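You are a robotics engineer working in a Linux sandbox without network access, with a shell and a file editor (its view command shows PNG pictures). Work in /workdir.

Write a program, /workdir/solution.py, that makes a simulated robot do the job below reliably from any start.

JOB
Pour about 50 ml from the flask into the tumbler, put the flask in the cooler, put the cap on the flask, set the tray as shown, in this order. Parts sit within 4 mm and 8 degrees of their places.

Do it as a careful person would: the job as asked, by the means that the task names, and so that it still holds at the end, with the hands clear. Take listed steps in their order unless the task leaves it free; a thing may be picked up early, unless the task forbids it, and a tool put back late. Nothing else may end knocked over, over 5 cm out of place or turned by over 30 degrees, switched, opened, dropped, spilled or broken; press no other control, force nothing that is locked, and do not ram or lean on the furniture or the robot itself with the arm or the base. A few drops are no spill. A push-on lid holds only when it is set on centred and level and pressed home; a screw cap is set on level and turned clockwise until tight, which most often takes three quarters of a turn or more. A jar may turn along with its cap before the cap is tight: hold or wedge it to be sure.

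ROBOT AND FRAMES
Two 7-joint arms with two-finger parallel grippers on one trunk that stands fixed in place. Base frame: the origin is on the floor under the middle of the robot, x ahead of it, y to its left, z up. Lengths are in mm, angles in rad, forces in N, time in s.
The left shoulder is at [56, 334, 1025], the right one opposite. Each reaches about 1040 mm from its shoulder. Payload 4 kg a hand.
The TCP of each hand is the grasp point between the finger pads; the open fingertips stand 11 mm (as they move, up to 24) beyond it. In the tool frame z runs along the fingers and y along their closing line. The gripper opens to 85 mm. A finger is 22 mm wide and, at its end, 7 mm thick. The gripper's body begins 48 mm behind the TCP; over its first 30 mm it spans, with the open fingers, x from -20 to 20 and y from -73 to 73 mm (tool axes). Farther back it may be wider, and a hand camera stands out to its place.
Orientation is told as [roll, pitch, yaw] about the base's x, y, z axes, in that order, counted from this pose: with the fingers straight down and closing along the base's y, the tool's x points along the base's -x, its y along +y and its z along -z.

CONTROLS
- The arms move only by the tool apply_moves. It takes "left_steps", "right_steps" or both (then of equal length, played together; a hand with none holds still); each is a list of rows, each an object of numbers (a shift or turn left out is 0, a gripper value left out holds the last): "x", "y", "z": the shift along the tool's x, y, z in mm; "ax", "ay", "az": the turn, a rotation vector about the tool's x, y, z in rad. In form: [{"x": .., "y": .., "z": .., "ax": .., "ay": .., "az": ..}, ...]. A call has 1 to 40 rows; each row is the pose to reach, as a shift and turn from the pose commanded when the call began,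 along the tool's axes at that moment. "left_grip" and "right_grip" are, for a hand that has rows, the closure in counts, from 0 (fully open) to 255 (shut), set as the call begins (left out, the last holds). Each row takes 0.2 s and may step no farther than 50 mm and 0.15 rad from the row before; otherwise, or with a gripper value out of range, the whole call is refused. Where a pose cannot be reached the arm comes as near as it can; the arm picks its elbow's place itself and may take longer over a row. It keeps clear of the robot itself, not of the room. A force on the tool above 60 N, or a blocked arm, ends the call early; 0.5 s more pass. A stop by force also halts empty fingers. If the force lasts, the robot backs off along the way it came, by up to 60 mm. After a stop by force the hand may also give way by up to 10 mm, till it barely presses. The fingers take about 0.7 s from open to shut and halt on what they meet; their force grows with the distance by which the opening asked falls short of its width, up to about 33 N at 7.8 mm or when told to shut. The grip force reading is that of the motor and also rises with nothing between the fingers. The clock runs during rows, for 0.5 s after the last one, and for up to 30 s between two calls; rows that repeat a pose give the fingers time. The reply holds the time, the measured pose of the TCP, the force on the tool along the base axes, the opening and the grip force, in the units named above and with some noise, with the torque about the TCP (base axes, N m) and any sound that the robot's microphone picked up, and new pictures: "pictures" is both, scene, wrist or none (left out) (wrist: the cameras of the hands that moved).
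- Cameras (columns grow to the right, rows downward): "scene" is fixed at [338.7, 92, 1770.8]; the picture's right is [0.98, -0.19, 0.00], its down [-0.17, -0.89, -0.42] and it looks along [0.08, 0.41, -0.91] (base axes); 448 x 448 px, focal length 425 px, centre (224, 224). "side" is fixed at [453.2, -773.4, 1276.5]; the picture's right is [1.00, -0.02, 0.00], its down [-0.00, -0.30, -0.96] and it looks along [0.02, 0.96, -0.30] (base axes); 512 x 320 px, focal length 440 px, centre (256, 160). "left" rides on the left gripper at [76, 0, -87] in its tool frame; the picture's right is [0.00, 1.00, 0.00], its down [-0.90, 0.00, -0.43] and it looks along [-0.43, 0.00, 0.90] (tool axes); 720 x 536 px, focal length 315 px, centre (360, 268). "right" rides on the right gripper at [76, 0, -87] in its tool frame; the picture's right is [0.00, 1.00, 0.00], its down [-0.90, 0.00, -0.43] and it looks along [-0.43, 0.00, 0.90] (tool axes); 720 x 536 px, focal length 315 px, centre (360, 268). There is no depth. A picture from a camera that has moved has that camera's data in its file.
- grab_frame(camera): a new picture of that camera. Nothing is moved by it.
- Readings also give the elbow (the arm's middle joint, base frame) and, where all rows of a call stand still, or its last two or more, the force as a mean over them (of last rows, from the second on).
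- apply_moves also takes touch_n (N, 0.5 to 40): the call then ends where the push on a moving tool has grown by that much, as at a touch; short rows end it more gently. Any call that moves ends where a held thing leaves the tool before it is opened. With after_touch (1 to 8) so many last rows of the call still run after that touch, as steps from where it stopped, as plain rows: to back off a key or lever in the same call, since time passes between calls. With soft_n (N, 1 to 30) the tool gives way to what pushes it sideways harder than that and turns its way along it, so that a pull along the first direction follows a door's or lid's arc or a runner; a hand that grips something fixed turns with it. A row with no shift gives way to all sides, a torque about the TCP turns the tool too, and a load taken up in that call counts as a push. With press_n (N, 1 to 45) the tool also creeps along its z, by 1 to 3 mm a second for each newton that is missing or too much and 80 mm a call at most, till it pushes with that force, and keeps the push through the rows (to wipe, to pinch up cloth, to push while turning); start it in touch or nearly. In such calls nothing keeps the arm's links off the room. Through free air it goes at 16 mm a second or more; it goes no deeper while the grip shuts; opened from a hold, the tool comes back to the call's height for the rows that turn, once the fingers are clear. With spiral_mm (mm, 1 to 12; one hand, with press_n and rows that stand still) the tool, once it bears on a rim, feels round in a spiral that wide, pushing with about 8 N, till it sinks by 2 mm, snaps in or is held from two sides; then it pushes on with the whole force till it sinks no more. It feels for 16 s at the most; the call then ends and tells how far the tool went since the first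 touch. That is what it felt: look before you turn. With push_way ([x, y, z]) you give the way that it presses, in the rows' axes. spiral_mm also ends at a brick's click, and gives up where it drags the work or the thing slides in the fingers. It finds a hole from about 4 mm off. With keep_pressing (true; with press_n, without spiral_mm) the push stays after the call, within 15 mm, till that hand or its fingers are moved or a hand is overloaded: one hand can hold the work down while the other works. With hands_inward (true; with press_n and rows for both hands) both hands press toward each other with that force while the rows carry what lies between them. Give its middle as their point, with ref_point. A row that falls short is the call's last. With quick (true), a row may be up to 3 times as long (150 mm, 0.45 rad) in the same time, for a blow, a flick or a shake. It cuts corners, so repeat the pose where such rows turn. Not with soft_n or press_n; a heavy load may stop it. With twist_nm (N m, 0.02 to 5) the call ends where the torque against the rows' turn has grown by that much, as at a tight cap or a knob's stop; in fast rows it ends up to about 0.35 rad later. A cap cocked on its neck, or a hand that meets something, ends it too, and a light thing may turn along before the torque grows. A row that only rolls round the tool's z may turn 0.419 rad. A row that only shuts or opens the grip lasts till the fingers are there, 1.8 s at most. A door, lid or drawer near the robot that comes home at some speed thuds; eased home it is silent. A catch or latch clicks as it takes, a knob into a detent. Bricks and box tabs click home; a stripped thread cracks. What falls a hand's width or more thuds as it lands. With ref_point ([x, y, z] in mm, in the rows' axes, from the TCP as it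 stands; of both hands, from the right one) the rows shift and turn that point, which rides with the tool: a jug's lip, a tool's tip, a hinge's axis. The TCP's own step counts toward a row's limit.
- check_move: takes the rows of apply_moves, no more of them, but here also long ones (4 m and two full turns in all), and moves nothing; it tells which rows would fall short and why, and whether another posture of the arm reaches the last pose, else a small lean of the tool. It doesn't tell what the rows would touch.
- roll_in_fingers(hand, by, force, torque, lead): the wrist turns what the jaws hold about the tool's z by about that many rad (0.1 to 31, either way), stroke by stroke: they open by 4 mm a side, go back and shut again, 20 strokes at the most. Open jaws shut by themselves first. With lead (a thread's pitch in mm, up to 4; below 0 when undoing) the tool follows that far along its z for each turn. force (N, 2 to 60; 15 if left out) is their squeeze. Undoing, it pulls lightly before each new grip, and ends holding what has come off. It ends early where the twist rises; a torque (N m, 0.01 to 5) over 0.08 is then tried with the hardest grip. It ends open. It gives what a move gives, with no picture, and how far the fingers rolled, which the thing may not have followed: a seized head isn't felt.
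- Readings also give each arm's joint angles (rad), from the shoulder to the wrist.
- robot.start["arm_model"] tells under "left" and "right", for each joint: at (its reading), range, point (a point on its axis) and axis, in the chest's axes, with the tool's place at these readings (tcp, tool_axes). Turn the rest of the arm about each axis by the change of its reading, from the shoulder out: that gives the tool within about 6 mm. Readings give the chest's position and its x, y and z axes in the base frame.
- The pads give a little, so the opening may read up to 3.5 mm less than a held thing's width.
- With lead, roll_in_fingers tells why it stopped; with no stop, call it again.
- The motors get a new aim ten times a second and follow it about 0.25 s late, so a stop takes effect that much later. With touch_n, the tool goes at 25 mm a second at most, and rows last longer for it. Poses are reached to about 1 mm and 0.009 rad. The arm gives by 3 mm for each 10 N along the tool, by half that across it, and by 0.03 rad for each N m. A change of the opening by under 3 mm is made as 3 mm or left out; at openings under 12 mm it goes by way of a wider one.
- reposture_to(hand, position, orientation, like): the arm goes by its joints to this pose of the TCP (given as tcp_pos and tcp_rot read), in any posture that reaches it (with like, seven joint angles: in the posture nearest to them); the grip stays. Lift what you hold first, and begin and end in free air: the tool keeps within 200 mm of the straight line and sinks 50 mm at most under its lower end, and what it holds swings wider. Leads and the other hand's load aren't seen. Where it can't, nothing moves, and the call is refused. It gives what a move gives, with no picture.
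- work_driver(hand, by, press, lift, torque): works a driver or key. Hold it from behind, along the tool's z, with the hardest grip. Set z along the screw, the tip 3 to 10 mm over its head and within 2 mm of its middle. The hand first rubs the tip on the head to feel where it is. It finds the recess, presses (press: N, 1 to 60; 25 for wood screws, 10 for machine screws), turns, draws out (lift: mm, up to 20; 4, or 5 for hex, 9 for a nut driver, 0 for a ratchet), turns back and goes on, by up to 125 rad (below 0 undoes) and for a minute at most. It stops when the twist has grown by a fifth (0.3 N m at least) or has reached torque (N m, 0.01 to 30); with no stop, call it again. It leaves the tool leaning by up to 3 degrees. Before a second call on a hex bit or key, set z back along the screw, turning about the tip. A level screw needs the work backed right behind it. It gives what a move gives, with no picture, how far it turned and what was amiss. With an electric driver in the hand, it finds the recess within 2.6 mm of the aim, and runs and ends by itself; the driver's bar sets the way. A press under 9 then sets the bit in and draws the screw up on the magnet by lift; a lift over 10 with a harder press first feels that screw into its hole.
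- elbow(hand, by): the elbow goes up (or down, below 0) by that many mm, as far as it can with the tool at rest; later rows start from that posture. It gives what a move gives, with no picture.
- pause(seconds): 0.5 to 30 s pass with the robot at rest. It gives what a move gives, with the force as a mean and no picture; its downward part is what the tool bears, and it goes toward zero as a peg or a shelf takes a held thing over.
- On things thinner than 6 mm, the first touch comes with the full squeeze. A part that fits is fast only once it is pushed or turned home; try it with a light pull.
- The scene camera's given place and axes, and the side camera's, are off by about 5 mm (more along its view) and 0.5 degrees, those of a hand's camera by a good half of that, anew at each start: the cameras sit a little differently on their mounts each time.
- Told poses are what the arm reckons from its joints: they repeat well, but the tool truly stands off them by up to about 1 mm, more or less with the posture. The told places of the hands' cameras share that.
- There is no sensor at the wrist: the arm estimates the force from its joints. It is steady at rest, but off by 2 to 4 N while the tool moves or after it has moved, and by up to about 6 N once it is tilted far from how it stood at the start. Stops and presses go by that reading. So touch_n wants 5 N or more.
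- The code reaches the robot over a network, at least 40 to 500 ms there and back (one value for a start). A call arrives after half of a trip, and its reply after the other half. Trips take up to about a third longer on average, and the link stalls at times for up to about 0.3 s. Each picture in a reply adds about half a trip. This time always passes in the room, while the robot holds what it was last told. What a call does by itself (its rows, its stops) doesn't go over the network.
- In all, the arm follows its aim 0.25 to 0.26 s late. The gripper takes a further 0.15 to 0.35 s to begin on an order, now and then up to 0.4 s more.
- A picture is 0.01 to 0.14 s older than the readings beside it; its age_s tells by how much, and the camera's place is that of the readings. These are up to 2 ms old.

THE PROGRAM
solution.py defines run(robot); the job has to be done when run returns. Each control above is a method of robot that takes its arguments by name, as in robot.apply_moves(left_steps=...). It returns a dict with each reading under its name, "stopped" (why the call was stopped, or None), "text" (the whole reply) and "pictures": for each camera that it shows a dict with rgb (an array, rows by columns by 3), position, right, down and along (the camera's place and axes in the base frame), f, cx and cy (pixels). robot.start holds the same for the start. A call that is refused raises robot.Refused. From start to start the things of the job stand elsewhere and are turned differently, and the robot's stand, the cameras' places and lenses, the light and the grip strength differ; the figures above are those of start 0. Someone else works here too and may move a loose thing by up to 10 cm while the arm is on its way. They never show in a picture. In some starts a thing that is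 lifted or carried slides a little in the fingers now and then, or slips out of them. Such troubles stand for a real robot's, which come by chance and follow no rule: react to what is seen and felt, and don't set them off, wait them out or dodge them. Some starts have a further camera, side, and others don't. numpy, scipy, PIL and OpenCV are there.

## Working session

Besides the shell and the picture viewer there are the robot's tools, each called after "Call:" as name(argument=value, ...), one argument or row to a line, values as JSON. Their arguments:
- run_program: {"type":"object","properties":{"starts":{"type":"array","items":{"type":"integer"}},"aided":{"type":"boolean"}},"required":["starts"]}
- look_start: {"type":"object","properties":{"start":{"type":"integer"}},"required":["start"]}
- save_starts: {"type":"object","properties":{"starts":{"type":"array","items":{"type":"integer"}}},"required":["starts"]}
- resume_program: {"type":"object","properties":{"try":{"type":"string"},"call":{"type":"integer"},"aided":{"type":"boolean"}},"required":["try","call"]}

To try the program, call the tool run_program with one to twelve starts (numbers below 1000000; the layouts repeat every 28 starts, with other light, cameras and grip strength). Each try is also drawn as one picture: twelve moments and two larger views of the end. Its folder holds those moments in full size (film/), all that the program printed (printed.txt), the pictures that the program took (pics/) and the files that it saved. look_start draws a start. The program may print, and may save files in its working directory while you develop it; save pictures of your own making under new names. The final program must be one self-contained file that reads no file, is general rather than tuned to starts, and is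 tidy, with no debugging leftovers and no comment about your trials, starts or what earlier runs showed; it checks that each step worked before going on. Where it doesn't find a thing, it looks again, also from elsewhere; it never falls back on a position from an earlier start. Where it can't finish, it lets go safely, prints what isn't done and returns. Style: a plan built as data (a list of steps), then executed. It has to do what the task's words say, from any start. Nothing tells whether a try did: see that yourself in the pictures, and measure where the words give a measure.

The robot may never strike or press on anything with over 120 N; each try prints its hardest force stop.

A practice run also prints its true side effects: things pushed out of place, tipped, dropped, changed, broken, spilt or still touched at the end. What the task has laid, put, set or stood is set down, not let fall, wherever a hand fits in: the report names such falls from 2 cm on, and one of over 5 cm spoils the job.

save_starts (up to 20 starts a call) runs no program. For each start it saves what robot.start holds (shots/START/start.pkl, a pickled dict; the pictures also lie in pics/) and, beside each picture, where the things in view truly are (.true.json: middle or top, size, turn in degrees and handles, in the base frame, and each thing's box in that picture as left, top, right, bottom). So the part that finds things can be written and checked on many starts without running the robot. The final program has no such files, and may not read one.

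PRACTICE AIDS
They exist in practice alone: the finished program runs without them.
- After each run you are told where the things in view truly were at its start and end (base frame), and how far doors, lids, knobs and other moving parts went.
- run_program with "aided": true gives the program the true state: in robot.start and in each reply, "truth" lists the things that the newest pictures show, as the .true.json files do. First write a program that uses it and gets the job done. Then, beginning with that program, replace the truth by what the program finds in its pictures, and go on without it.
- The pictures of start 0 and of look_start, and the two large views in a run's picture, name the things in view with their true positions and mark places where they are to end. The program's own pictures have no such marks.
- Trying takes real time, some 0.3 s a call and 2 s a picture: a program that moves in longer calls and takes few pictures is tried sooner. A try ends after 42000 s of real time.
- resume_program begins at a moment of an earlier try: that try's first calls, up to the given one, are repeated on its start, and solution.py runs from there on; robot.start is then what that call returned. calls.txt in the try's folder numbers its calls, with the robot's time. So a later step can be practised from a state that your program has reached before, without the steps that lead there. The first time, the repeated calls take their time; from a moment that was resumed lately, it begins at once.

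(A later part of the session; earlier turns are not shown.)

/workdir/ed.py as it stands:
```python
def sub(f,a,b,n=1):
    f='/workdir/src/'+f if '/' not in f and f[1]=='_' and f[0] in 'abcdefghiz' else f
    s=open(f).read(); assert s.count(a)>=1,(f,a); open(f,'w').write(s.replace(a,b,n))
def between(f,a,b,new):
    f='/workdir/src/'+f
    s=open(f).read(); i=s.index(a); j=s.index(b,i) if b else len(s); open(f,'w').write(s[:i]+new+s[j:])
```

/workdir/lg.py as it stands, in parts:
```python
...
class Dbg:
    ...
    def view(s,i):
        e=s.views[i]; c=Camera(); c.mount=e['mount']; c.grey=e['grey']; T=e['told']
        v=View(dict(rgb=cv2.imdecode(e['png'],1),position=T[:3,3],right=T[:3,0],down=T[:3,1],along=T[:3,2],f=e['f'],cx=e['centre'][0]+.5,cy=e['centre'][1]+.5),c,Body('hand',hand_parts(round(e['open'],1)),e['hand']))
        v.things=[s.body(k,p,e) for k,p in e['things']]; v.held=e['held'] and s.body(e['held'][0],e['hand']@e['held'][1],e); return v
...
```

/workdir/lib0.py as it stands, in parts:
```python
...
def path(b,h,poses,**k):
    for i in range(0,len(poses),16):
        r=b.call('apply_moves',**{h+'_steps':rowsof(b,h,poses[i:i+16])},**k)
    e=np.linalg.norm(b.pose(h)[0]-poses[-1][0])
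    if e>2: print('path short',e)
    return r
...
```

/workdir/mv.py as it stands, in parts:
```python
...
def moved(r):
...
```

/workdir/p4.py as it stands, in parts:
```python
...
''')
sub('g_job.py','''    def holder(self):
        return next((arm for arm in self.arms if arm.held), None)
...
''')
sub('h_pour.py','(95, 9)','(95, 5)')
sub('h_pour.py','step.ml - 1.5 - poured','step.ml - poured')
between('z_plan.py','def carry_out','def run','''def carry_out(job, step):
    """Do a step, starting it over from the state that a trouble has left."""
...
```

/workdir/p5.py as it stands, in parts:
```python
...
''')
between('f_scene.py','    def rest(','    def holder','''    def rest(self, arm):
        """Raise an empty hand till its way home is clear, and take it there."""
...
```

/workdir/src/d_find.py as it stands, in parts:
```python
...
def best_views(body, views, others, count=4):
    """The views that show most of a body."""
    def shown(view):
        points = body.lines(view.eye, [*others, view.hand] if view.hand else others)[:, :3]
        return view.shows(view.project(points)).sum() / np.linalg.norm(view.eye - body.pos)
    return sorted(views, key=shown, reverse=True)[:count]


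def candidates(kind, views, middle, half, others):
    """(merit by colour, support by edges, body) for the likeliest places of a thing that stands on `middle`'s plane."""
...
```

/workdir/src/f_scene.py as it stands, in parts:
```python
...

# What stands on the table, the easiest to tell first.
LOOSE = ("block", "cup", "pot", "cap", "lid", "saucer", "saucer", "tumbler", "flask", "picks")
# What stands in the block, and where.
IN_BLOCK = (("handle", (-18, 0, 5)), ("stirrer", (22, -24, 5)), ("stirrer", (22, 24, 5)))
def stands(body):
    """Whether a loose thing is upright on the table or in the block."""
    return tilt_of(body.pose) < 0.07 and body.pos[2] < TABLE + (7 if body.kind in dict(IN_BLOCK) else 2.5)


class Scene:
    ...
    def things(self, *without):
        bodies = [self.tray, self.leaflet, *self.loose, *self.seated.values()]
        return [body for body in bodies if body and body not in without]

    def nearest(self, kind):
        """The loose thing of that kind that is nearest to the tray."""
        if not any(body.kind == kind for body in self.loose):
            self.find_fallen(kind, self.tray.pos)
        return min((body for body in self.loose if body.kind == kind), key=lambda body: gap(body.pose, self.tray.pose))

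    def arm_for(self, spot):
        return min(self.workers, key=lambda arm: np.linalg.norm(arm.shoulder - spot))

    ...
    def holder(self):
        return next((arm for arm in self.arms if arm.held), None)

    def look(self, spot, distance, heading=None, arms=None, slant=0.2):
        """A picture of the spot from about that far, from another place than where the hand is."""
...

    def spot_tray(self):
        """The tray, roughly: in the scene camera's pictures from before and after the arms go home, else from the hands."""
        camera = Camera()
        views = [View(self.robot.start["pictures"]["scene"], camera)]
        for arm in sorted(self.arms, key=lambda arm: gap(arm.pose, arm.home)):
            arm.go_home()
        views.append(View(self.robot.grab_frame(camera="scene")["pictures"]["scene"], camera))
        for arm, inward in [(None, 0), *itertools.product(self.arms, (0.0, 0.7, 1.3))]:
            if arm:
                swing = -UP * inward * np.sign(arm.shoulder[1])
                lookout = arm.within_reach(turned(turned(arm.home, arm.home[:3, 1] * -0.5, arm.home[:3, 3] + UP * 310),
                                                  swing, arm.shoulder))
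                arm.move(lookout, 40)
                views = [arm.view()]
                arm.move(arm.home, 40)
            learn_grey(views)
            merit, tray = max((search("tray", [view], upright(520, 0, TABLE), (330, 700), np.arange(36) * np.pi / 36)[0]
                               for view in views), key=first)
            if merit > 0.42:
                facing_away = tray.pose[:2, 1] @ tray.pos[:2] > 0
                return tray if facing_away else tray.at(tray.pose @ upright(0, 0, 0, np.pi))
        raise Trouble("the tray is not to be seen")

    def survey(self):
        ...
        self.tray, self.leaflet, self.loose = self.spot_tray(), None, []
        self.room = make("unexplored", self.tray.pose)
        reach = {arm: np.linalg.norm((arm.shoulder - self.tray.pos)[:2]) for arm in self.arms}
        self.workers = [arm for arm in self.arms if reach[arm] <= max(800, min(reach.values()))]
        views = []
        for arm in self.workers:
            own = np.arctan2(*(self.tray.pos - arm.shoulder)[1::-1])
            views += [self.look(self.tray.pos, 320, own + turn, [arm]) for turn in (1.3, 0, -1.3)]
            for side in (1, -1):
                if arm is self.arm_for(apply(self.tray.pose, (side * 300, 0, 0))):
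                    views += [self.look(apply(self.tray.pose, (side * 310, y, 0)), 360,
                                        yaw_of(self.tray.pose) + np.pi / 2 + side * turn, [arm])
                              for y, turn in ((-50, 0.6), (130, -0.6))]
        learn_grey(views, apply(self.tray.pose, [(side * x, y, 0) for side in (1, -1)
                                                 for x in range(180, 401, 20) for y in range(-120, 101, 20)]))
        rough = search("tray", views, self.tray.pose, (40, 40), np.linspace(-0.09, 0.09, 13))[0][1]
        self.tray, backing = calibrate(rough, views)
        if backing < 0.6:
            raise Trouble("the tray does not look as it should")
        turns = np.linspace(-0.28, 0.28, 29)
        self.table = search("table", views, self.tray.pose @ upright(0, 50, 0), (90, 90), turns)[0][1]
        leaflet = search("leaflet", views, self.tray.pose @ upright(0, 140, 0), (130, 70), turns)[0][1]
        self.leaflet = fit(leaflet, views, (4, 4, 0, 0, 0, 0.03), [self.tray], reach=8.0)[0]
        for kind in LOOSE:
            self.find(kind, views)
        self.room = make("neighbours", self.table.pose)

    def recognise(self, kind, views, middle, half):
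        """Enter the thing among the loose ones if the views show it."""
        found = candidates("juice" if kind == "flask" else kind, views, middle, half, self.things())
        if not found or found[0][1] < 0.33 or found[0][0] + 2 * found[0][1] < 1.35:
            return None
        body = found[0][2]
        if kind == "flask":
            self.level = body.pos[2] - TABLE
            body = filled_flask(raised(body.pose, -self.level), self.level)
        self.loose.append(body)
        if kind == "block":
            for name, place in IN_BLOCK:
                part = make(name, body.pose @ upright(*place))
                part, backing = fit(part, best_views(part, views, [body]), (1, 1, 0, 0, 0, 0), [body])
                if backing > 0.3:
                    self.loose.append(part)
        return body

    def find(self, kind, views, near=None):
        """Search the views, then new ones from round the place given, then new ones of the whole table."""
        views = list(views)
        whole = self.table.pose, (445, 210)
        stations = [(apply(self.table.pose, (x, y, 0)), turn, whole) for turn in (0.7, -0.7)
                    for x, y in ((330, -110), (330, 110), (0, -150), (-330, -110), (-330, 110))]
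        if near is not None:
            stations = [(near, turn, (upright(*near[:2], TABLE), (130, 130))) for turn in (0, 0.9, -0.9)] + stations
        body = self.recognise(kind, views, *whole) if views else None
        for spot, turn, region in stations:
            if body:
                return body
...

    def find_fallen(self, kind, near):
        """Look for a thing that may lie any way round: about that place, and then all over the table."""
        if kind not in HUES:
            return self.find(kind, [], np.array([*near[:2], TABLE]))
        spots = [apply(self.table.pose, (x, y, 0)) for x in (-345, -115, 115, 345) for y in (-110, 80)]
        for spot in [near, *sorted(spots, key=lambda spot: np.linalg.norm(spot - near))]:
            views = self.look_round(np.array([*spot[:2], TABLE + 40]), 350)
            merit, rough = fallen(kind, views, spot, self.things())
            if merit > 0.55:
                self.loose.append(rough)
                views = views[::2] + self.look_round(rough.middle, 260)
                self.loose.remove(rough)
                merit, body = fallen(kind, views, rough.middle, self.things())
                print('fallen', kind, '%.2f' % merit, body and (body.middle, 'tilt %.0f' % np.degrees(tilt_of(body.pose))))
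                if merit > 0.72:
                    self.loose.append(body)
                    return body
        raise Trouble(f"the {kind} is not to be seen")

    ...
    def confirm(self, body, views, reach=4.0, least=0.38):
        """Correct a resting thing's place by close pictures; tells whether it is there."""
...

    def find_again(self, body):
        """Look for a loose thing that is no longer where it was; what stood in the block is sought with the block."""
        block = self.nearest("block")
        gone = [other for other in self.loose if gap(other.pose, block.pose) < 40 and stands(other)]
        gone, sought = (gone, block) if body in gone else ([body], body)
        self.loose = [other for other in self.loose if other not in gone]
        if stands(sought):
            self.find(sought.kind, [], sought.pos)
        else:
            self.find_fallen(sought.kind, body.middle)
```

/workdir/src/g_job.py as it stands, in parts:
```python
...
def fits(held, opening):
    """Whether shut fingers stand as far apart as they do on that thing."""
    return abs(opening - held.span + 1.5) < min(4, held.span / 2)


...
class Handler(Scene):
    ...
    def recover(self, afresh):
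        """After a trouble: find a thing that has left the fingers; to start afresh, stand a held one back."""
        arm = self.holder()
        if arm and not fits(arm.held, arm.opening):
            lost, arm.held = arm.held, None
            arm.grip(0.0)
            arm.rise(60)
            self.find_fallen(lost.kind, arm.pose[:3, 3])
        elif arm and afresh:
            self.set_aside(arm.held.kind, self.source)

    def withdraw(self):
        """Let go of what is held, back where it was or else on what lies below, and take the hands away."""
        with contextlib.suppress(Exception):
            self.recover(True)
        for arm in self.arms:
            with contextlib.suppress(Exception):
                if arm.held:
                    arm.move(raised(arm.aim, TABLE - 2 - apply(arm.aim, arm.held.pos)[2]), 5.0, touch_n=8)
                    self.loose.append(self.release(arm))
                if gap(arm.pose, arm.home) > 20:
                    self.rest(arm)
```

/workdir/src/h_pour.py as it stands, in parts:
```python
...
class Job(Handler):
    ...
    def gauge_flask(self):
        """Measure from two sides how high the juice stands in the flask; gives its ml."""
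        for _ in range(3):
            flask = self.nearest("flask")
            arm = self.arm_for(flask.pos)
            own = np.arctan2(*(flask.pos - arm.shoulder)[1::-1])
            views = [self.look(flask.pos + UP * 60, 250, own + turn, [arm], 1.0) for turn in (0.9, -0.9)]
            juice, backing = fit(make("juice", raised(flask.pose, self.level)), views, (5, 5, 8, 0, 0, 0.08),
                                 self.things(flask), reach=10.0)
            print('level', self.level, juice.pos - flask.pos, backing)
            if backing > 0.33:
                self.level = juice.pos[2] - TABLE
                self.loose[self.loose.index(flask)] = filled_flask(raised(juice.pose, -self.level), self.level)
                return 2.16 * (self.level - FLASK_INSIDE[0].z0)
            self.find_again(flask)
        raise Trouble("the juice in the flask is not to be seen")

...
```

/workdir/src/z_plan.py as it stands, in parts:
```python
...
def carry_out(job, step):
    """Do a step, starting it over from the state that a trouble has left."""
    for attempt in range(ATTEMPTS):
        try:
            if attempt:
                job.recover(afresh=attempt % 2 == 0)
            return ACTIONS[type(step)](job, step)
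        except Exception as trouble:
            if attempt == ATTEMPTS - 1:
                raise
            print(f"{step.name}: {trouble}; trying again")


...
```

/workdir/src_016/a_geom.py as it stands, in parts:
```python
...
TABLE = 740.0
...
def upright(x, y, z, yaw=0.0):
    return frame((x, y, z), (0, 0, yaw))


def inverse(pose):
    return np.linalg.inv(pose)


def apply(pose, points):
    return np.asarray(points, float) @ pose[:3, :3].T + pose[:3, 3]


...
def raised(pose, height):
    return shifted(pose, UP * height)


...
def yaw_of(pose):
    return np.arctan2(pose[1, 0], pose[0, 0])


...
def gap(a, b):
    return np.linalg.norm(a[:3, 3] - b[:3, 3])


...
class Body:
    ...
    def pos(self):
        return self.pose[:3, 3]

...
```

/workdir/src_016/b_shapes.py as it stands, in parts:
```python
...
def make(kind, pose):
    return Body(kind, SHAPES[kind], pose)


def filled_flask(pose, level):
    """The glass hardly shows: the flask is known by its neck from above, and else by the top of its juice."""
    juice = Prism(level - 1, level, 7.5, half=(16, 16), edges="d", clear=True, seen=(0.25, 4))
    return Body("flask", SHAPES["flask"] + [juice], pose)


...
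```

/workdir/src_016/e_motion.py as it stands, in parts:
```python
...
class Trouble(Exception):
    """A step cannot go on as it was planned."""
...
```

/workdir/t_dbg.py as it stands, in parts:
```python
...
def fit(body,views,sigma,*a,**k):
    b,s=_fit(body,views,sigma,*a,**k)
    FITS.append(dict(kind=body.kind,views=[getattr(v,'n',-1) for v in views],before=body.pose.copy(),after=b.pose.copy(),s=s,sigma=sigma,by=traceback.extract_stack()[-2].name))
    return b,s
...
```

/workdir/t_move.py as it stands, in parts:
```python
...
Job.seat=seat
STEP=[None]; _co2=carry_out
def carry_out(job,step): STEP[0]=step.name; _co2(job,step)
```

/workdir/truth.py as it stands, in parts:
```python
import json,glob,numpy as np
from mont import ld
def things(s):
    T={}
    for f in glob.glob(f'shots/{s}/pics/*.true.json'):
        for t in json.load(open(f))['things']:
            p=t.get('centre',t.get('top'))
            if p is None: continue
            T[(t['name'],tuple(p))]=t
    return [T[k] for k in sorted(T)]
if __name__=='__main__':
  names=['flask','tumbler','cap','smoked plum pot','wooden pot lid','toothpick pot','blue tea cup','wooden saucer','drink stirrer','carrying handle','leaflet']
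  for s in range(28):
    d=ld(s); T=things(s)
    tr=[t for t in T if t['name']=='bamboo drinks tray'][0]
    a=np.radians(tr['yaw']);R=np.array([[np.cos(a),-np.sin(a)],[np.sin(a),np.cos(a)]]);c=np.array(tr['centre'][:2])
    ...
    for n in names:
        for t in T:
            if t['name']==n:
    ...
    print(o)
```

```bash
cd /workdir; cat mv.py; cat ed.py; cat fake.py | head -60; cat dev.py | head -60
```

```text
from lg import *
import truth,glob
def moved(r):
    D=Dbg(r); n=int(r.split('start')[1]); S={}
    import json
    for f in glob.glob(f'shots/{n%28}/pics/*.true.json'):
        T=json.load(open(f)); T=T if isinstance(T,list) else T.get('things',T)
        for t in T: S.setdefault(t['name'],[]).append(np.array(t.get('centre',t.get('top'))))
    out=[]; flagged=set()
    for e in D.log:
        for t in e['truth'] or ():
            if 'centre' not in t: continue
            c=np.array(t['centre']); K=S.setdefault(t['name'],[])
            d=min([np.linalg.norm(c-k) for k in K] or [0])
            if d>8 and np.linalg.norm(c-e['pose'][:3,3])>125 and not (len(K)<2 and t['name'] in('wooden saucer','drink stirrer')): out.append((e['n'],t['name'],round(d),c.tolist()))
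            K.append(c)
    print(r,out[:5])
for r in sys.argv[1:]: moved(r)
def sub(f,a,b,n=1):
    f='/workdir/src/'+f if '/' not in f and f[1]=='_' and f[0] in 'abcdefghiz' else f
    s=open(f).read(); assert s.count(a)>=1,(f,a); open(f,'w').write(s.replace(a,b,n))
def between(f,a,b,new):
    f='/workdir/src/'+f
    s=open(f).read(); i=s.index(a); j=s.index(b,i) if b else len(s); open(f,'w').write(s[:i]+new+s[j:])
"""planner-only dry run on all layouts"""
import sys,time,pickle
import dev
from dev import *
import truth
class R:
    class Refused(Exception): pass
    def __init__(s,n):
        s.start=pickle.load(open(f'shots/{n}/start.pkl','rb')); s.P={h:tool_pose(s.start,h) for h in('left','right')}; s.w={h:85. for h in s.P}; s.rows=0; s.job=None; s.low=99
    def rep(s):
        o={'stopped':None,'text':'','heard':'snap'}
        for h,P in s.P.items():
            o[h+'_tcp_pos']=P[:3,3].copy(); o[h+'_tcp_rot']=Rotation.from_matrix(P[:3,:3]@np.diag([-1.,1,-1])).as_euler('xyz'); o[h+'_grip_width']=s.w[h]; o[h+'_joint angles']=[0,1,0,1,0,1,0]; o[h+'_elbow']=[0,0,2000]
        return o
    def apply_moves(s,**k):
        for h in s.P:
            if h+'_steps' in k:
                r=k[h+'_steps']; s.rows+=len(r); assert len(r)<=40; last=np.eye(4)
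                for x in r:
                    T=frame([x[c] for c in 'xyz'],[x['a'+c] for c in 'xyz'])
                    if stride(last,T,50,.15)>1: raise s.Refused('step')
                    last=T
                s.P[h]=s.P[h]@T
                if h+'_grip' in k: s.w[h]=85.7-.337*k[h+'_grip'] if k[h+'_grip']<250 else s.want
        return s.rep()
    def check_move(s,**k): return s.rep()
    def reposture_to(s,hand,position,orientation,like):
        s.P[hand]=tool_pose({hand+'_tcp_pos':position,hand+'_tcp_rot':orientation},hand); return s.rep()
def setup(n):
    r=R(n); j=Job(r); T=truth.things(n); B=truebodies(T); seen=[]
    for b in B:
        if not any(o.kind==b.kind and gap(o.pose,b.pose)<8 for o in seen): seen.append(b)
    j.tray=[b for b in seen if b.kind=='tray'][0]; j.loose=[b for b in seen if b.kind not in('tray','block')]
    h=[b for b in j.loose if b.kind=='handle'][0]; st=[b for b in j.loose if b.kind=='stirrer'][0]
    if unapply(h.pose,st.pos)[0]<0: h.pose=h.pose@upright(0,0,0,np.pi)
    j.loose.append(make('block',h.pose@upright(18,0,-5)))
    tb,lf,cap=L('tmp/rooms.pkl')[n]
    if n in(22,23): tb=tb@upright(0,-15 if n==22 else -35,0)
    if n in(20,22): lf=tb@upright(8,70,0)
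    j.table=make('table',tb); j.room=make('neighbours',tb); j.leaflet=make('leaflet',lf)
    if not any(b.kind=='cap' for b in j.loose): j.loose.append(make('cap',cap))
    for k in set(LOOSE):
      while sum(b.kind==k for b in j.loose)<LOOSE.count(k):
        if k!='cap': print('missing',k)
        c=[make(k,j.tray.pose@upright(x,y,0)) for x in range(190,400,20) for y in range(-130,120,20)]
        j.loose.append(max(c,key=lambda b:min(85,min(gap(b.pose,o.pose) for o in j.loose))))
    reach={a:np.linalg.norm((a.shoulder-j.tray.pos)[:2]) for a in j.arms}; j.workers=[a for a in j.arms if reach[a]<=max(800,min(reach.values()))]
    j.level=65
    for a in j.arms: r.P[a.name]=a.home; a.state.update(r.rep()); a.aim=a.pose
    return r,j
Arm.view=lambda s: type('V',(),dict(hand=Body('h',[],s.pose)))
def rest(s,a): s.robot.P[a.name]=a.home; a.state.update(s.robot.rep()); a.aim=a.pose
Job.rest=rest
Job.confirm=lambda *a,**k: True
Job.refit_tray=lambda *a,**k: True
Job.watch=lambda s,arm,*a: arm.view()
_co=Job.close_on
def close_on(s,arm,body,width,least): s.robot.want=width-1; s.note=f"{arm.name[0]}{np.degrees(np.arccos(min(1,-arm.pose[2,2]))):.0f}"; r=_co(s,arm,body,width,least); s.robot.want=0; return r
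Job.close_on=close_on
_ch=Job.cheapest
import glob,pickle,os
exec(''.join(open(f).read() for f in sorted(glob.glob('/workdir/src/*.py'))),globals())
from vw import L,enh
def loadview(f,mounts):
    d=L(f); st=d['st']; P=d['P']
    h=min(('left','right'),key=lambda h:np.linalg.norm(np.array(st[h+'_tcp_pos'])-P['position']))
    v=View(P,mounts[h],Body('hand',hand_parts(st[h+'_grip_width']),tool_pose(st,h))); v.name=f; v.side=h; v.truth=d.get('truth')
    return v
def overlay(v,bodies,others=(),sc=2,crop=None,match=None,flip=False):
    im=cv2.resize(enh(v.rgb),None,fx=sc,fy=sc,interpolation=cv2.INTER_CUBIC); allp=[]
    for b in bodies:
        if b.kind=='hand': px=v.project(b.lines(v.eye)[:,:3]); w=np.ones(len(px))
        else:
            t=Trace(v,b,[o for o in others if o is not b],3); px=t.pixels
            if not len(t): continue
            o,w=t.match(1.5); w=w*(np.abs(o)<1)
        allp.append(px)
        for p,k in zip(px,w):
            if np.abs(p).max()<5000: cv2.circle(im,tuple(np.round(((p+.5)*sc-.5)*16).astype(int).tolist()),14,(0,255,0) if k>.5 else (255,0,255),-1,cv2.LINE_AA,4)
    if crop:
        p=np.vstack(allp or [np.array([[360,280.]])]); c=((p.min(0)+p.max(0))/2*sc).astype(int); im=cv2.getRectSubPix(im,(crop,crop) if np.isscalar(crop) else crop,tuple(map(float,c)))
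    return im[::-1,::-1].copy() if flip else im
def grid(ims,cols,out='tmp/v.png'):
    h=max(i.shape[0] for i in ims); w=max(i.shape[1] for i in ims)
    ims=[np.pad(i,((0,h-i.shape[0]+2),(0,w-i.shape[1]+2),(0,0))) for i in ims]
    while len(ims)%cols: ims.append(ims[0]*0)
    cv2.imwrite(out,np.vstack([np.hstack(ims[i:i+cols]) for i in range(0,len(ims),cols)])[...,::-1])
np.set_printoptions(precision=2,suppress=True,linewidth=160)
import copy
class Sub(Body):
    def __init__(s,body,i,code):
        p=copy.copy(body.parts[i]); p.edges=code; s.kind=body.kind; s.parts=[p]; s.pose=body.pose; s.full=body
    def hides(s,p,e,m): return s.full.hides(p,e,m)
def dimcols(t,sub):
    """columns: dx,dy,dr(bottom),dz,dr(top) in the part's frame"""
    part=sub.parts[0]; T=sub.pose@part.pose; p=unapply(T,t.points); push=t.push@T[:3,:3]
    q=np.maximum(np.abs(p[:,:2])-part.half+.0,0)*np.sign(p[:,:2])
    if part.r==0 or (part.wall and part.wall>part.r and part.edges in 'iIfF'):
        a=np.abs(p[:,:2])-part.half; q=(a>=a.max(1,keepdims=True))*np.sign(p[:,:2])
    n=unit(q); u=(p[:,2]-part.z0)/(part.z1-part.z0); r=(push[:,:2]*n).sum(1)
    return push[:,0],push[:,1],r,push[:,2],u
def survey(run):
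    d=L(f'runs/{run}/data.pkl'); mounts={h:Camera() for h in('left','right')}; V=[]; T={}
    for e in d:
        for t in e.get('truth') or []:
            p=t.get('centre',t.get('top'))
            if p is not None and not any(k[0]==t['name'] and np.linalg.norm(np.subtract(k[1],p))<5 for k in T): T[(t['name'],tuple(p))]=t
        if e['name']=='scene': S=View(e['P'],Camera()); continue
        h=e['side']; v=View(e['P'],mounts[h],Body('hand',hand_parts(e['st'][h+'_grip_width']),tool_pose(e['st'],h))); v.name=e['name']; v.side=h; V.append(v)
    return S,V,list(T.values()),mounts
NAMES={'bamboo drinks tray':'tray','flask':'flask','tumbler':'tumbler','cap':'cap','smoked plum pot':'pot','wooden pot lid':'lid','toothpick pot':'picks','blue tea cup':'cup','wooden saucer':'saucer','drink stirrer':'stirrer','carrying handle':'handle','drilled block':'block'}
def truebodies(T):
    out=[]
    for t in T:
        k=NAMES.get(t['name'])
        if k: out.append(make(k,upright(*t['centre'][:2],745 if k in('stirrer','handle') else 740,np.radians(t['yaw']+(90 if k=='block' else 0)))))
    return out
def calibrated(r):
    S,V,T,m=survey(r); mm,tp,told=L('tmp/cal.pkl')[r]
    for h in m: m[h].mount[:]=mm[h]
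```

```bash
cd /workdir; cp -r src src_017; python3 - <<'E'
from ed import *
between('f_scene.py','    def recognise(self','    def find_fallen(self','''    def recognise(self, kind, views, middle, half):
        """Enter the thing among the loose ones if the views show it."""
        found = candidates("juice" if kind == "flask" else kind, views, middle, half, self.things())
        if not found or found[0][1] < 0.33 or found[0][0] + 2 * found[0][1] < 1.35:
            return None
        body = found[0][2]
        if kind == "flask":
            self.level = body.pos[2] - TABLE
            body = filled_flask(raised(body.pose, -self.level), self.level)
        self.loose.append(body)
        return body

    def find(self, kind, views=(), near=None):
        """Search the views, then new ones from round the place given, then new ones of the whole table."""
        whole = self.table.pose, (445, 210)
        stations = [(apply(self.table.pose, (x, y, 0)), whole)
                    for x, y in ((330, -110), (330, 110), (0, -150), (-330, -110), (-330, 110))]
        if near is not None:
            stations.insert(0, (near, (upright(*near[:2], TABLE), (130, 130))))
        body = views and self.recognise(kind, views, *whole)
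        for spot, region in stations:
            if not body:
                views = [self.look(spot, 330, yaw_of(self.table.pose) + np.pi / 2 + turn) for turn in (0.9, 0, -0.9)]
                body = self.recognise(kind, views, *region)
        if not body:
            raise Trouble(f"the {kind} is not to be seen")
        return body

''')
sub('f_scene.py','''        for kind in LOOSE:
            self.find(kind, views)
''','''        block = self.find("block", views)
        self.loose += [make(kind, block.pose @ upright(*place)) for kind, place in IN_BLOCK]
        for kind in LOOSE:
            self.find(kind, views)
''')
sub('f_scene.py','LOOSE = ("block", "cup",','LOOSE = ("cup",')
sub('f_scene.py','# What stands on the table, the easiest','# What stands on the table besides the block, the easiest')
sub('f_scene.py','return self.find(kind, [], np.array([*near[:2], TABLE]))','return self.find(kind, near=np.array([*near[:2], TABLE]))')
E
grep -n "IN_BLOCK\|LOOSE" src/*.py fake.py; python3 - <<'E'
import sys; sys.path.insert(0,'/workdir')
import os; os.chdir('/workdir')
from lg import *
import glob
for r in sorted(glob.glob('runs/016_*'))+sorted(glob.glob('runs/017_*')):
    D=Dbg(r[5:])
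    F=[f for f in D.fits if f['by']=='recognise']
    print(r[5:],[(f['kind'][0],round(float(f['s']),2),round(float(np.linalg.norm(f['after'][:3,3]-f['before'][:3,3])),1)) for f in F])
E
```

```text
src/f_scene.py:6:LOOSE = ("cup", "pot", "cap", "lid", "saucer", "saucer", "tumbler", "flask", "picks")
src/f_scene.py:8:IN_BLOCK = (("handle", (-18, 0, 5)), ("stirrer", (22, -24, 5)), ("stirrer", (22, 24, 5)))
src/f_scene.py:13:    return tilt_of(body.pose) < 0.07 and body.pos[2] < TABLE + (7 if body.kind in dict(IN_BLOCK) else 2.5)
src/f_scene.py:150:        self.loose += [make(kind, block.pose @ upright(*place)) for kind, place in IN_BLOCK]
src/f_scene.py:151:        for kind in LOOSE:
fake.py:42:    for k in set(LOOSE):
fake.py:43:      while sum(b.kind==k for b in j.loose)<LOOSE.count(k):
016_start100 [('h', 0.77, 0.2), ('s', 0.85, 0.1), ('s', 0.8, 0.1)]
016_start103 [('h', 0.76, 0.1), ('s', 0.86, 0.1), ('s', 0.81, 0.1)]
016_start105 [('h', 0.76, 0.2), ('s', 0.82, 0.1), ('s', 0.72, 0.1)]
016_start106 [('h', 0.73, 0.1), ('s', 0.81, 0.1), ('s', 0.81, 0.1)]
016_start107 [('h', 0.71, 0.2), ('s', 0.81, 0.2), ('s', 0.85, 0.2)]
016_start109 [('h', 0.81, 0.3), ('s', 0.86, 0.2), ('s', 0.8, 0.1)]
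016_start110 [('h', 0.74, 0.3), ('s', 0.76, 0.4), ('s', 0.83, 0.3)]
016_start111 [('h', 0.76, 0.1), ('s', 0.8, 0.1), ('s', 0.8, 0.1)]
016_start92 [('h', 0.76, 0.3), ('s', 0.8, 0.3), ('s', 0.76, 0.1)]
016_start93 [('h', 0.66, 0.1), ('s', 0.73, 0.1), ('s', 0.8, 0.2)]
016_start95 [('h', 0.76, 0.1), ('s', 0.74, 0.4), ('s', 0.74, 0.1)]
016_start96 [('h', 0.77, 0.1), ('s', 0.82, 0.2), ('s', 0.87, 0.2)]
017_start0 [('h', 0.77, 0.2), ('s', 0.79, 0.1), ('s', 0.79, 0.2), ('h', 0.68, 0.1), ('s', 0.69, 0.1), ('s', 0.67, 0.2), ('h', 0.68, 1.9), ('s', 0.79, 0.3), ('s', 0.21, 0.4), ('h', 0.71, 0.5), ('s', 0.2, 0.1), ('s', 0.17, 0.1)]
017_start1 [('h', 0.68, 0.2), ('s', 0.67, 0.1), ('s', 0.68, 0.2), ('h', 0.72, 0.4), ('s', 0.85, 0.3), ('s', 0.71, 0.3), ('h', 0.7, 0.3), ('s', 0.69, 0.5), ('s', 0.23, 0.3), ('h', 0.67, 0.1), ('s', 0.15, 0.3), ('s', 0.15, 0.2)]
017_start3 [('h', 0.63, 0.3), ('s', 0.77, 0.1), ('s', 0.77, 0.1), ('h', 0.7, 0.3), ('s', 0.44, 0.3), ('s', 0.43, 0.5), ('h', 0.24, 1.0), ('s', 0.15, 0.1), ('s', 0.66, 0.0)]
017_start5 [('h', 0.77, 0.2), ('s', 0.78, 0.1), ('s', 0.79, 0.1), ('h', 0.75, 0.1), ('s', 0.72, 0.4), ('s', 0.84, 0.2), ('h', 0.21, 1.2), ('s', 0.22, 0.4), ('s', 0.7, 2.0), ('h', 0.23, 1.3), ('s', 0.18, 0.3), ('s', 0.66, 0.2)]
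017_start6 [('h', 0.72, 0.1), ('s', 0.81, 0.3), ('s', 0.84, 0.1), ('h', 0.72, 0.2), ('s', 0.71, 0.2), ('s', 0.77, 0.2), ('h', 0.6, 1.0), ('s', 0.78, 0.1), ('s', 0.14, 0.2), ('h', 0.75, 0.3), ('s', 0.16, 0.2), ('s', 0.2, 0.3)]
```

```bash
cd /workdir; python3 - <<'E'
from ed import *
between('f_scene.py','    def find_again(self',None,'''    def find_again(self, body):
        """Look for a loose thing that is no longer where it was; what stood in the block is sought with the block."""
        block = self.nearest("block")
        group = [other for other in self.loose if gap(other.pose, block.pose) < 40 and stands(other)]
        if body in group:
            self.loose = [other for other in self.loose if other not in group]
            change = self.find("block", near=block.pos).pose @ inverse(block.pose)
            for other in group:
                other.pose = change @ other.pose
            self.loose += [other for other in group if other is not block]
            if body is block or self.confirm(body, [self.look(body.middle, 300, slant=0.6)], least=0.3):
                return
        self.loose.remove(body)
        if stands(body) and body not in group:
            self.find(body.kind, near=body.pos)
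        else:
            self.find_fallen(body.kind, body.middle)

    def review(self):
        """Look over the things that stand on the table, and find those that have been moved."""
        views = self.look_aside(self.workers[0]) + sum(map(self.look_aside, self.workers[1:]), [])
        for body in [body for body in self.loose if stands(body)]:
            if body in self.loose and not self.confirm(body, best_views(body, views, self.things(body), 2), least=0.3):
                self.find_again(body)
''')
sub('f_scene.py','views = self.look_aside(self.workers[0]) + sum(map(self.look_aside, self.workers[1:]), [])','views = [view for arm in self.workers for view in self.look_aside(arm)]')
sub('f_scene.py','''            for side in (1, -1):
                if arm is self.arm_for(apply(self.tray.pose, (side * 300, 0, 0))):
                    views += [self.look(apply(self.tray.pose, (side * 310, y, 0)), 360,
                                        yaw_of(self.tray.pose) + np.pi / 2 + side * turn, [arm])
                              for y, turn in ((-50, 0.6), (130, -0.6))]
''','''            views += self.look_aside(arm)
''')
sub('f_scene.py','''    def spot_tray(self):''','''    def look_aside(self, arm):
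        """Pictures of the table beside the tray, on each side that this arm is the nearest to."""
        ahead = yaw_of(self.tray.pose) + np.pi / 2
        return [self.look(apply(self.tray.pose, (side * 310, y, 0)), 360, ahead + side * turn, [arm])
                for side in (1, -1) if arm is self.arm_for(apply(self.tray.pose, (side * 300, 0, 0)))
                for y, turn in ((-50, 0.6), (130, -0.6))]

    def spot_tray(self):''')
sub('g_job.py','''        """After a trouble: find a thing that has left the fingers; to start afresh, stand a held one back."""
        arm = self.holder()
        if arm and not fits(arm.held, arm.opening):''','''        """After a trouble: look round if the hands are empty, or find a thing that has left the fingers.

        To start afresh, a thing that is still held is stood back.
        """
        arm = self.holder()
        if not arm:
            self.review()
        elif not fits(arm.held, arm.opening):''')
sub('g_job.py','        elif arm and afresh:','        elif afresh:')
sub('g_job.py','''        with contextlib.suppress(Exception):
            self.recover(True)
''','''        with contextlib.suppress(Exception):
            if self.holder():
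                self.recover(True)
''')
sub('z_plan.py','            if attempt:\n','            if attempt and not isinstance(step, Survey):\n')
E
cat > gm.py <<'E'
from lg import *
import glob
for r in sorted(glob.glob('runs/01[467]_*')):
    D=Dbg(r[5:])
    for f in [f for f in D.fits if f['by']=='gauge_flask']:
        V=[D.view(i) for i in f['views']]; oth=[t for t in V[-1].things if t.kind!='flask']
        out=[]
        for d in (-24,-12,0,12,24):
            j,s=fit(make('juice',raised(f['before'],d)),V,(5,5,8,0,0,.08),oth,reach=10.)
            out.append('%.1f:%.2f'%(j.pos[2]-740,s))
        print(r[5:],'%.1f'%(f['before'][2,3]-740),out)
E
python3 gm.py
```

```text
Traceback (most recent call last):
  File "/workdir/gm.py", line 4, in <module>
    D=Dbg(r[5:])
  File "/workdir/lg.py", line 6, in __init__
    s.r=r; d=L(f'runs/{r}/dbg.pkl'); s.log,s.views,s.fits=d['log'],d['views'],d['fits']
             ~^^^^^^^^^^^^^^^^^^^^^
  File "/workdir/vw.py", line 2, in L
    def L(f): return pickle.load(open(f,'rb'))
                                 ~~~~^^^^^^^^
FileNotFoundError: [Errno 2] No such file or directory: 'runs/014_start52/dbg.pkl'
```

```bash
cd /workdir; sed -i "s#glob.glob('runs/01\[467\]_\*')#[g[:-8] for g in glob.glob('runs/01[2-7]_*/dbg.pkl')]#" gm.py; python3 gm.py
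```

```text
012_start28 60.9 ['37.9:0.29', '62.1:0.49', '62.1:0.49', '61.0:0.45', '78.4:0.32']
012_start30 62.8 ['45.6:0.37', '59.3:0.56', '59.4:0.58', '81.6:0.35', '81.5:0.35']
012_start31 63.5 ['56.5:0.43', '60.3:0.50', '61.7:0.47', '61.6:0.47', '73.0:0.27']
012_start35 73.0 ['49.1:0.26', '73.4:0.56', '73.5:0.58', '73.6:0.57', '94.7:0.28']
012_start37 72.8 ['48.6:0.16', '72.0:0.39', '72.2:0.41', '74.6:0.42', '93.6:0.23']
012_start42 53.6 ['33.7:0.27', '51.6:0.45', '54.4:0.57', '54.4:0.57', '78.4:0.34']
012_start48 58.6 ['34.1:0.19', '57.7:0.45', '60.3:0.39', '60.3:0.39', '80.9:0.25']
012_start52 54.5 ['44.8:0.44', '51.4:0.53', '51.5:0.54', '52.2:0.38', '81.5:0.34']
013_start30 62.3 ['45.4:0.37', '59.3:0.53', '60.9:0.56', '62.3:0.49', '82.4:0.34']
013_start31 62.0 ['53.5:0.37', '58.2:0.44', '60.8:0.49', '61.7:0.48', '72.9:0.24']
013_start35 71.1 ['48.1:0.28', '73.0:0.55', '73.3:0.56', '73.6:0.55', '93.2:0.26']
013_start37 72.9 ['47.4:0.19', '71.5:0.30', '75.4:0.43', '71.6:0.42', '94.9:0.24']
013_start52 63.7 ['51.8:0.58', '51.6:0.57', '51.9:0.57', '81.1:0.30', '82.2:0.25']
013_start60 62.6 ['54.6:0.35', '62.9:0.50', '63.4:0.52', '64.2:0.53', '88.0:0.34']
013_start63 54.0 ['36.5:0.25', '55.4:0.57', '56.2:0.59', '56.4:0.57', '81.7:0.27']
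013_start66 73.7 ['63.1:0.38', '73.2:0.51', '73.8:0.51', '73.7:0.51', '93.3:0.31']
013_start69 64.2 ['45.2:0.31', '62.5:0.57', '63.6:0.60', '63.0:0.58', '87.8:0.34']
013_start71 61.3 ['51.1:0.38', '60.4:0.52', '61.5:0.52', '62.8:0.48', '88.2:0.41']
013_start73 69.2 ['57.8:0.40', '71.2:0.56', '73.6:0.53', '71.4:0.56', '90.2:0.41']
013_start74 71.0 ['47.9:0.17', '71.7:0.47', '72.5:0.51', '72.8:0.50', '95.2:0.24']
015_start31 62.0 ['54.8:0.41', '59.6:0.46', '60.7:0.49', '61.2:0.47', '70.1:0.30']
015_start35 71.8 ['47.9:0.28', '73.3:0.58', '73.9:0.59', '73.9:0.58', '94.2:0.26']
015_start35 66.2 ['47.4:0.54', '48.4:0.56', '49.9:0.51', '82.3:0.27', '83.9:0.24']
015_start5 65.0 ['45.3:0.32', '66.1:0.51', '71.7:0.50', '75.4:0.51', '86.6:0.33']
015_start52 51.9 ['37.0:0.34', '52.0:0.50', '52.0:0.50', '52.3:0.50', '77.9:0.33']
015_start60 62.9 ['54.8:0.36', '62.2:0.52', '63.3:0.51', '63.4:0.50', '87.6:0.34']
015_start69 63.9 ['43.9:0.38', '62.9:0.60', '62.9:0.60', '63.9:0.57', '91.0:0.38']
016_start100 50.0 ['13.4:0.32', '50.2:0.38', '53.4:0.52', '54.3:0.52', '62.0:0.27']
016_start103 53.8 ['45.7:0.39', '54.6:0.56', '54.6:0.57', '54.7:0.55', '80.5:0.37']
016_start105 54.1 ['18.3:0.30', '52.9:0.44', '52.4:0.51', '53.5:0.43', '88.2:0.24']
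016_start106 67.1 ['46.6:0.30', '66.8:0.45', '66.3:0.52', '66.2:0.45', '90.0:0.31']
016_start107 59.5 ['45.0:0.40', '59.5:0.53', '58.0:0.48', '60.2:0.55', '80.9:0.36']
016_start109 54.7 ['45.1:0.30', '54.3:0.52', '54.2:0.54', '55.0:0.55', '64.1:0.34']
016_start110 55.3 ['33.1:0.30', '51.1:0.45', '55.2:0.56', '55.1:0.56', '71.5:0.26']
016_start111 60.3 ['49.1:0.30', '58.6:0.41', '64.2:0.50', '60.9:0.43', '73.8:0.35']
016_start92 66.1 ['55.5:0.44', '64.0:0.60', '64.1:0.60', '64.4:0.58', '89.9:0.38']
016_start93 78.5 ['60.8:0.32', '73.2:0.45', '73.3:0.45', '80.3:0.40', '96.2:0.26']
016_start95 56.4 ['40.3:0.29', '55.5:0.43', '55.6:0.43', '55.7:0.42', '70.5:0.34']
016_start96 62.8 ['41.6:0.38', '60.8:0.53', '60.9:0.53', '60.0:0.43', '91.8:0.37']
017_start0 58.1 ['38.4:0.31', '57.4:0.43', '60.1:0.49', '59.9:0.50', '80.3:0.32']
017_start1 52.6 ['35.8:0.20', '43.4:0.26', '58.3:0.41', '60.3:0.45', '73.3:0.29']
017_start3 64.3 ['51.0:0.30', '63.3:0.45', '64.9:0.52', '65.1:0.52', '75.8:0.25']
017_start5 66.1 ['41.0:0.29', '60.9:0.45', '72.7:0.54', '76.2:0.47', '77.5:0.41']
017_start5 51.4 ['29.2:0.22', '50.3:0.29', '56.8:0.33', '68.6:0.50', '68.6:0.51']
017_start6 69.2 ['46.1:0.34', '67.9:0.51', '69.1:0.53', '68.4:0.54', '94.1:0.40']
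```

```bash
cd /workdir; python3 - <<'E'
from ed import *
sub('h_pour.py','''            juice, backing = fit(make("juice", raised(flask.pose, self.level)), views, (5, 5, 8, 0, 0, 0.08),
                                 self.things(flask), reach=10.0)
''','''            juice, backing = max((fit(make("juice", raised(flask.pose, self.level + more)), views, (5, 5, 8, 0, 0, 0.08),
                                      self.things(flask), reach=10.0) for more in (0, -16, 16)), key=lambda found: found[1])
''')
sub('h_pour.py','if backing > 0.33:','if backing > 0.35:')
E
sed -i 's/^STEP=\[None\]; _co2=carry_out/STEP=[None]; _co2=carry_out/' t_move.py
cat src/*.py t_dbg.py t_run.py t_move.py > solution.py; python3 -c "import ast;ast.parse(open('solution.py').read())"; python3 -m pyflakes solution.py 2>/dev/null | head; timeout 500 python3 fake.py 3 2>&1 | tail -5
```

```text
3 33s 1338rows r53:0.8 r53:0.1 r11:0.3 l11:0.9 l0:1.1 l40:0.1 r0:0.0 r0:0.2 r20:0.0 r11:1.0 l20:0.0 l0:0.9 l21:0.3 
```

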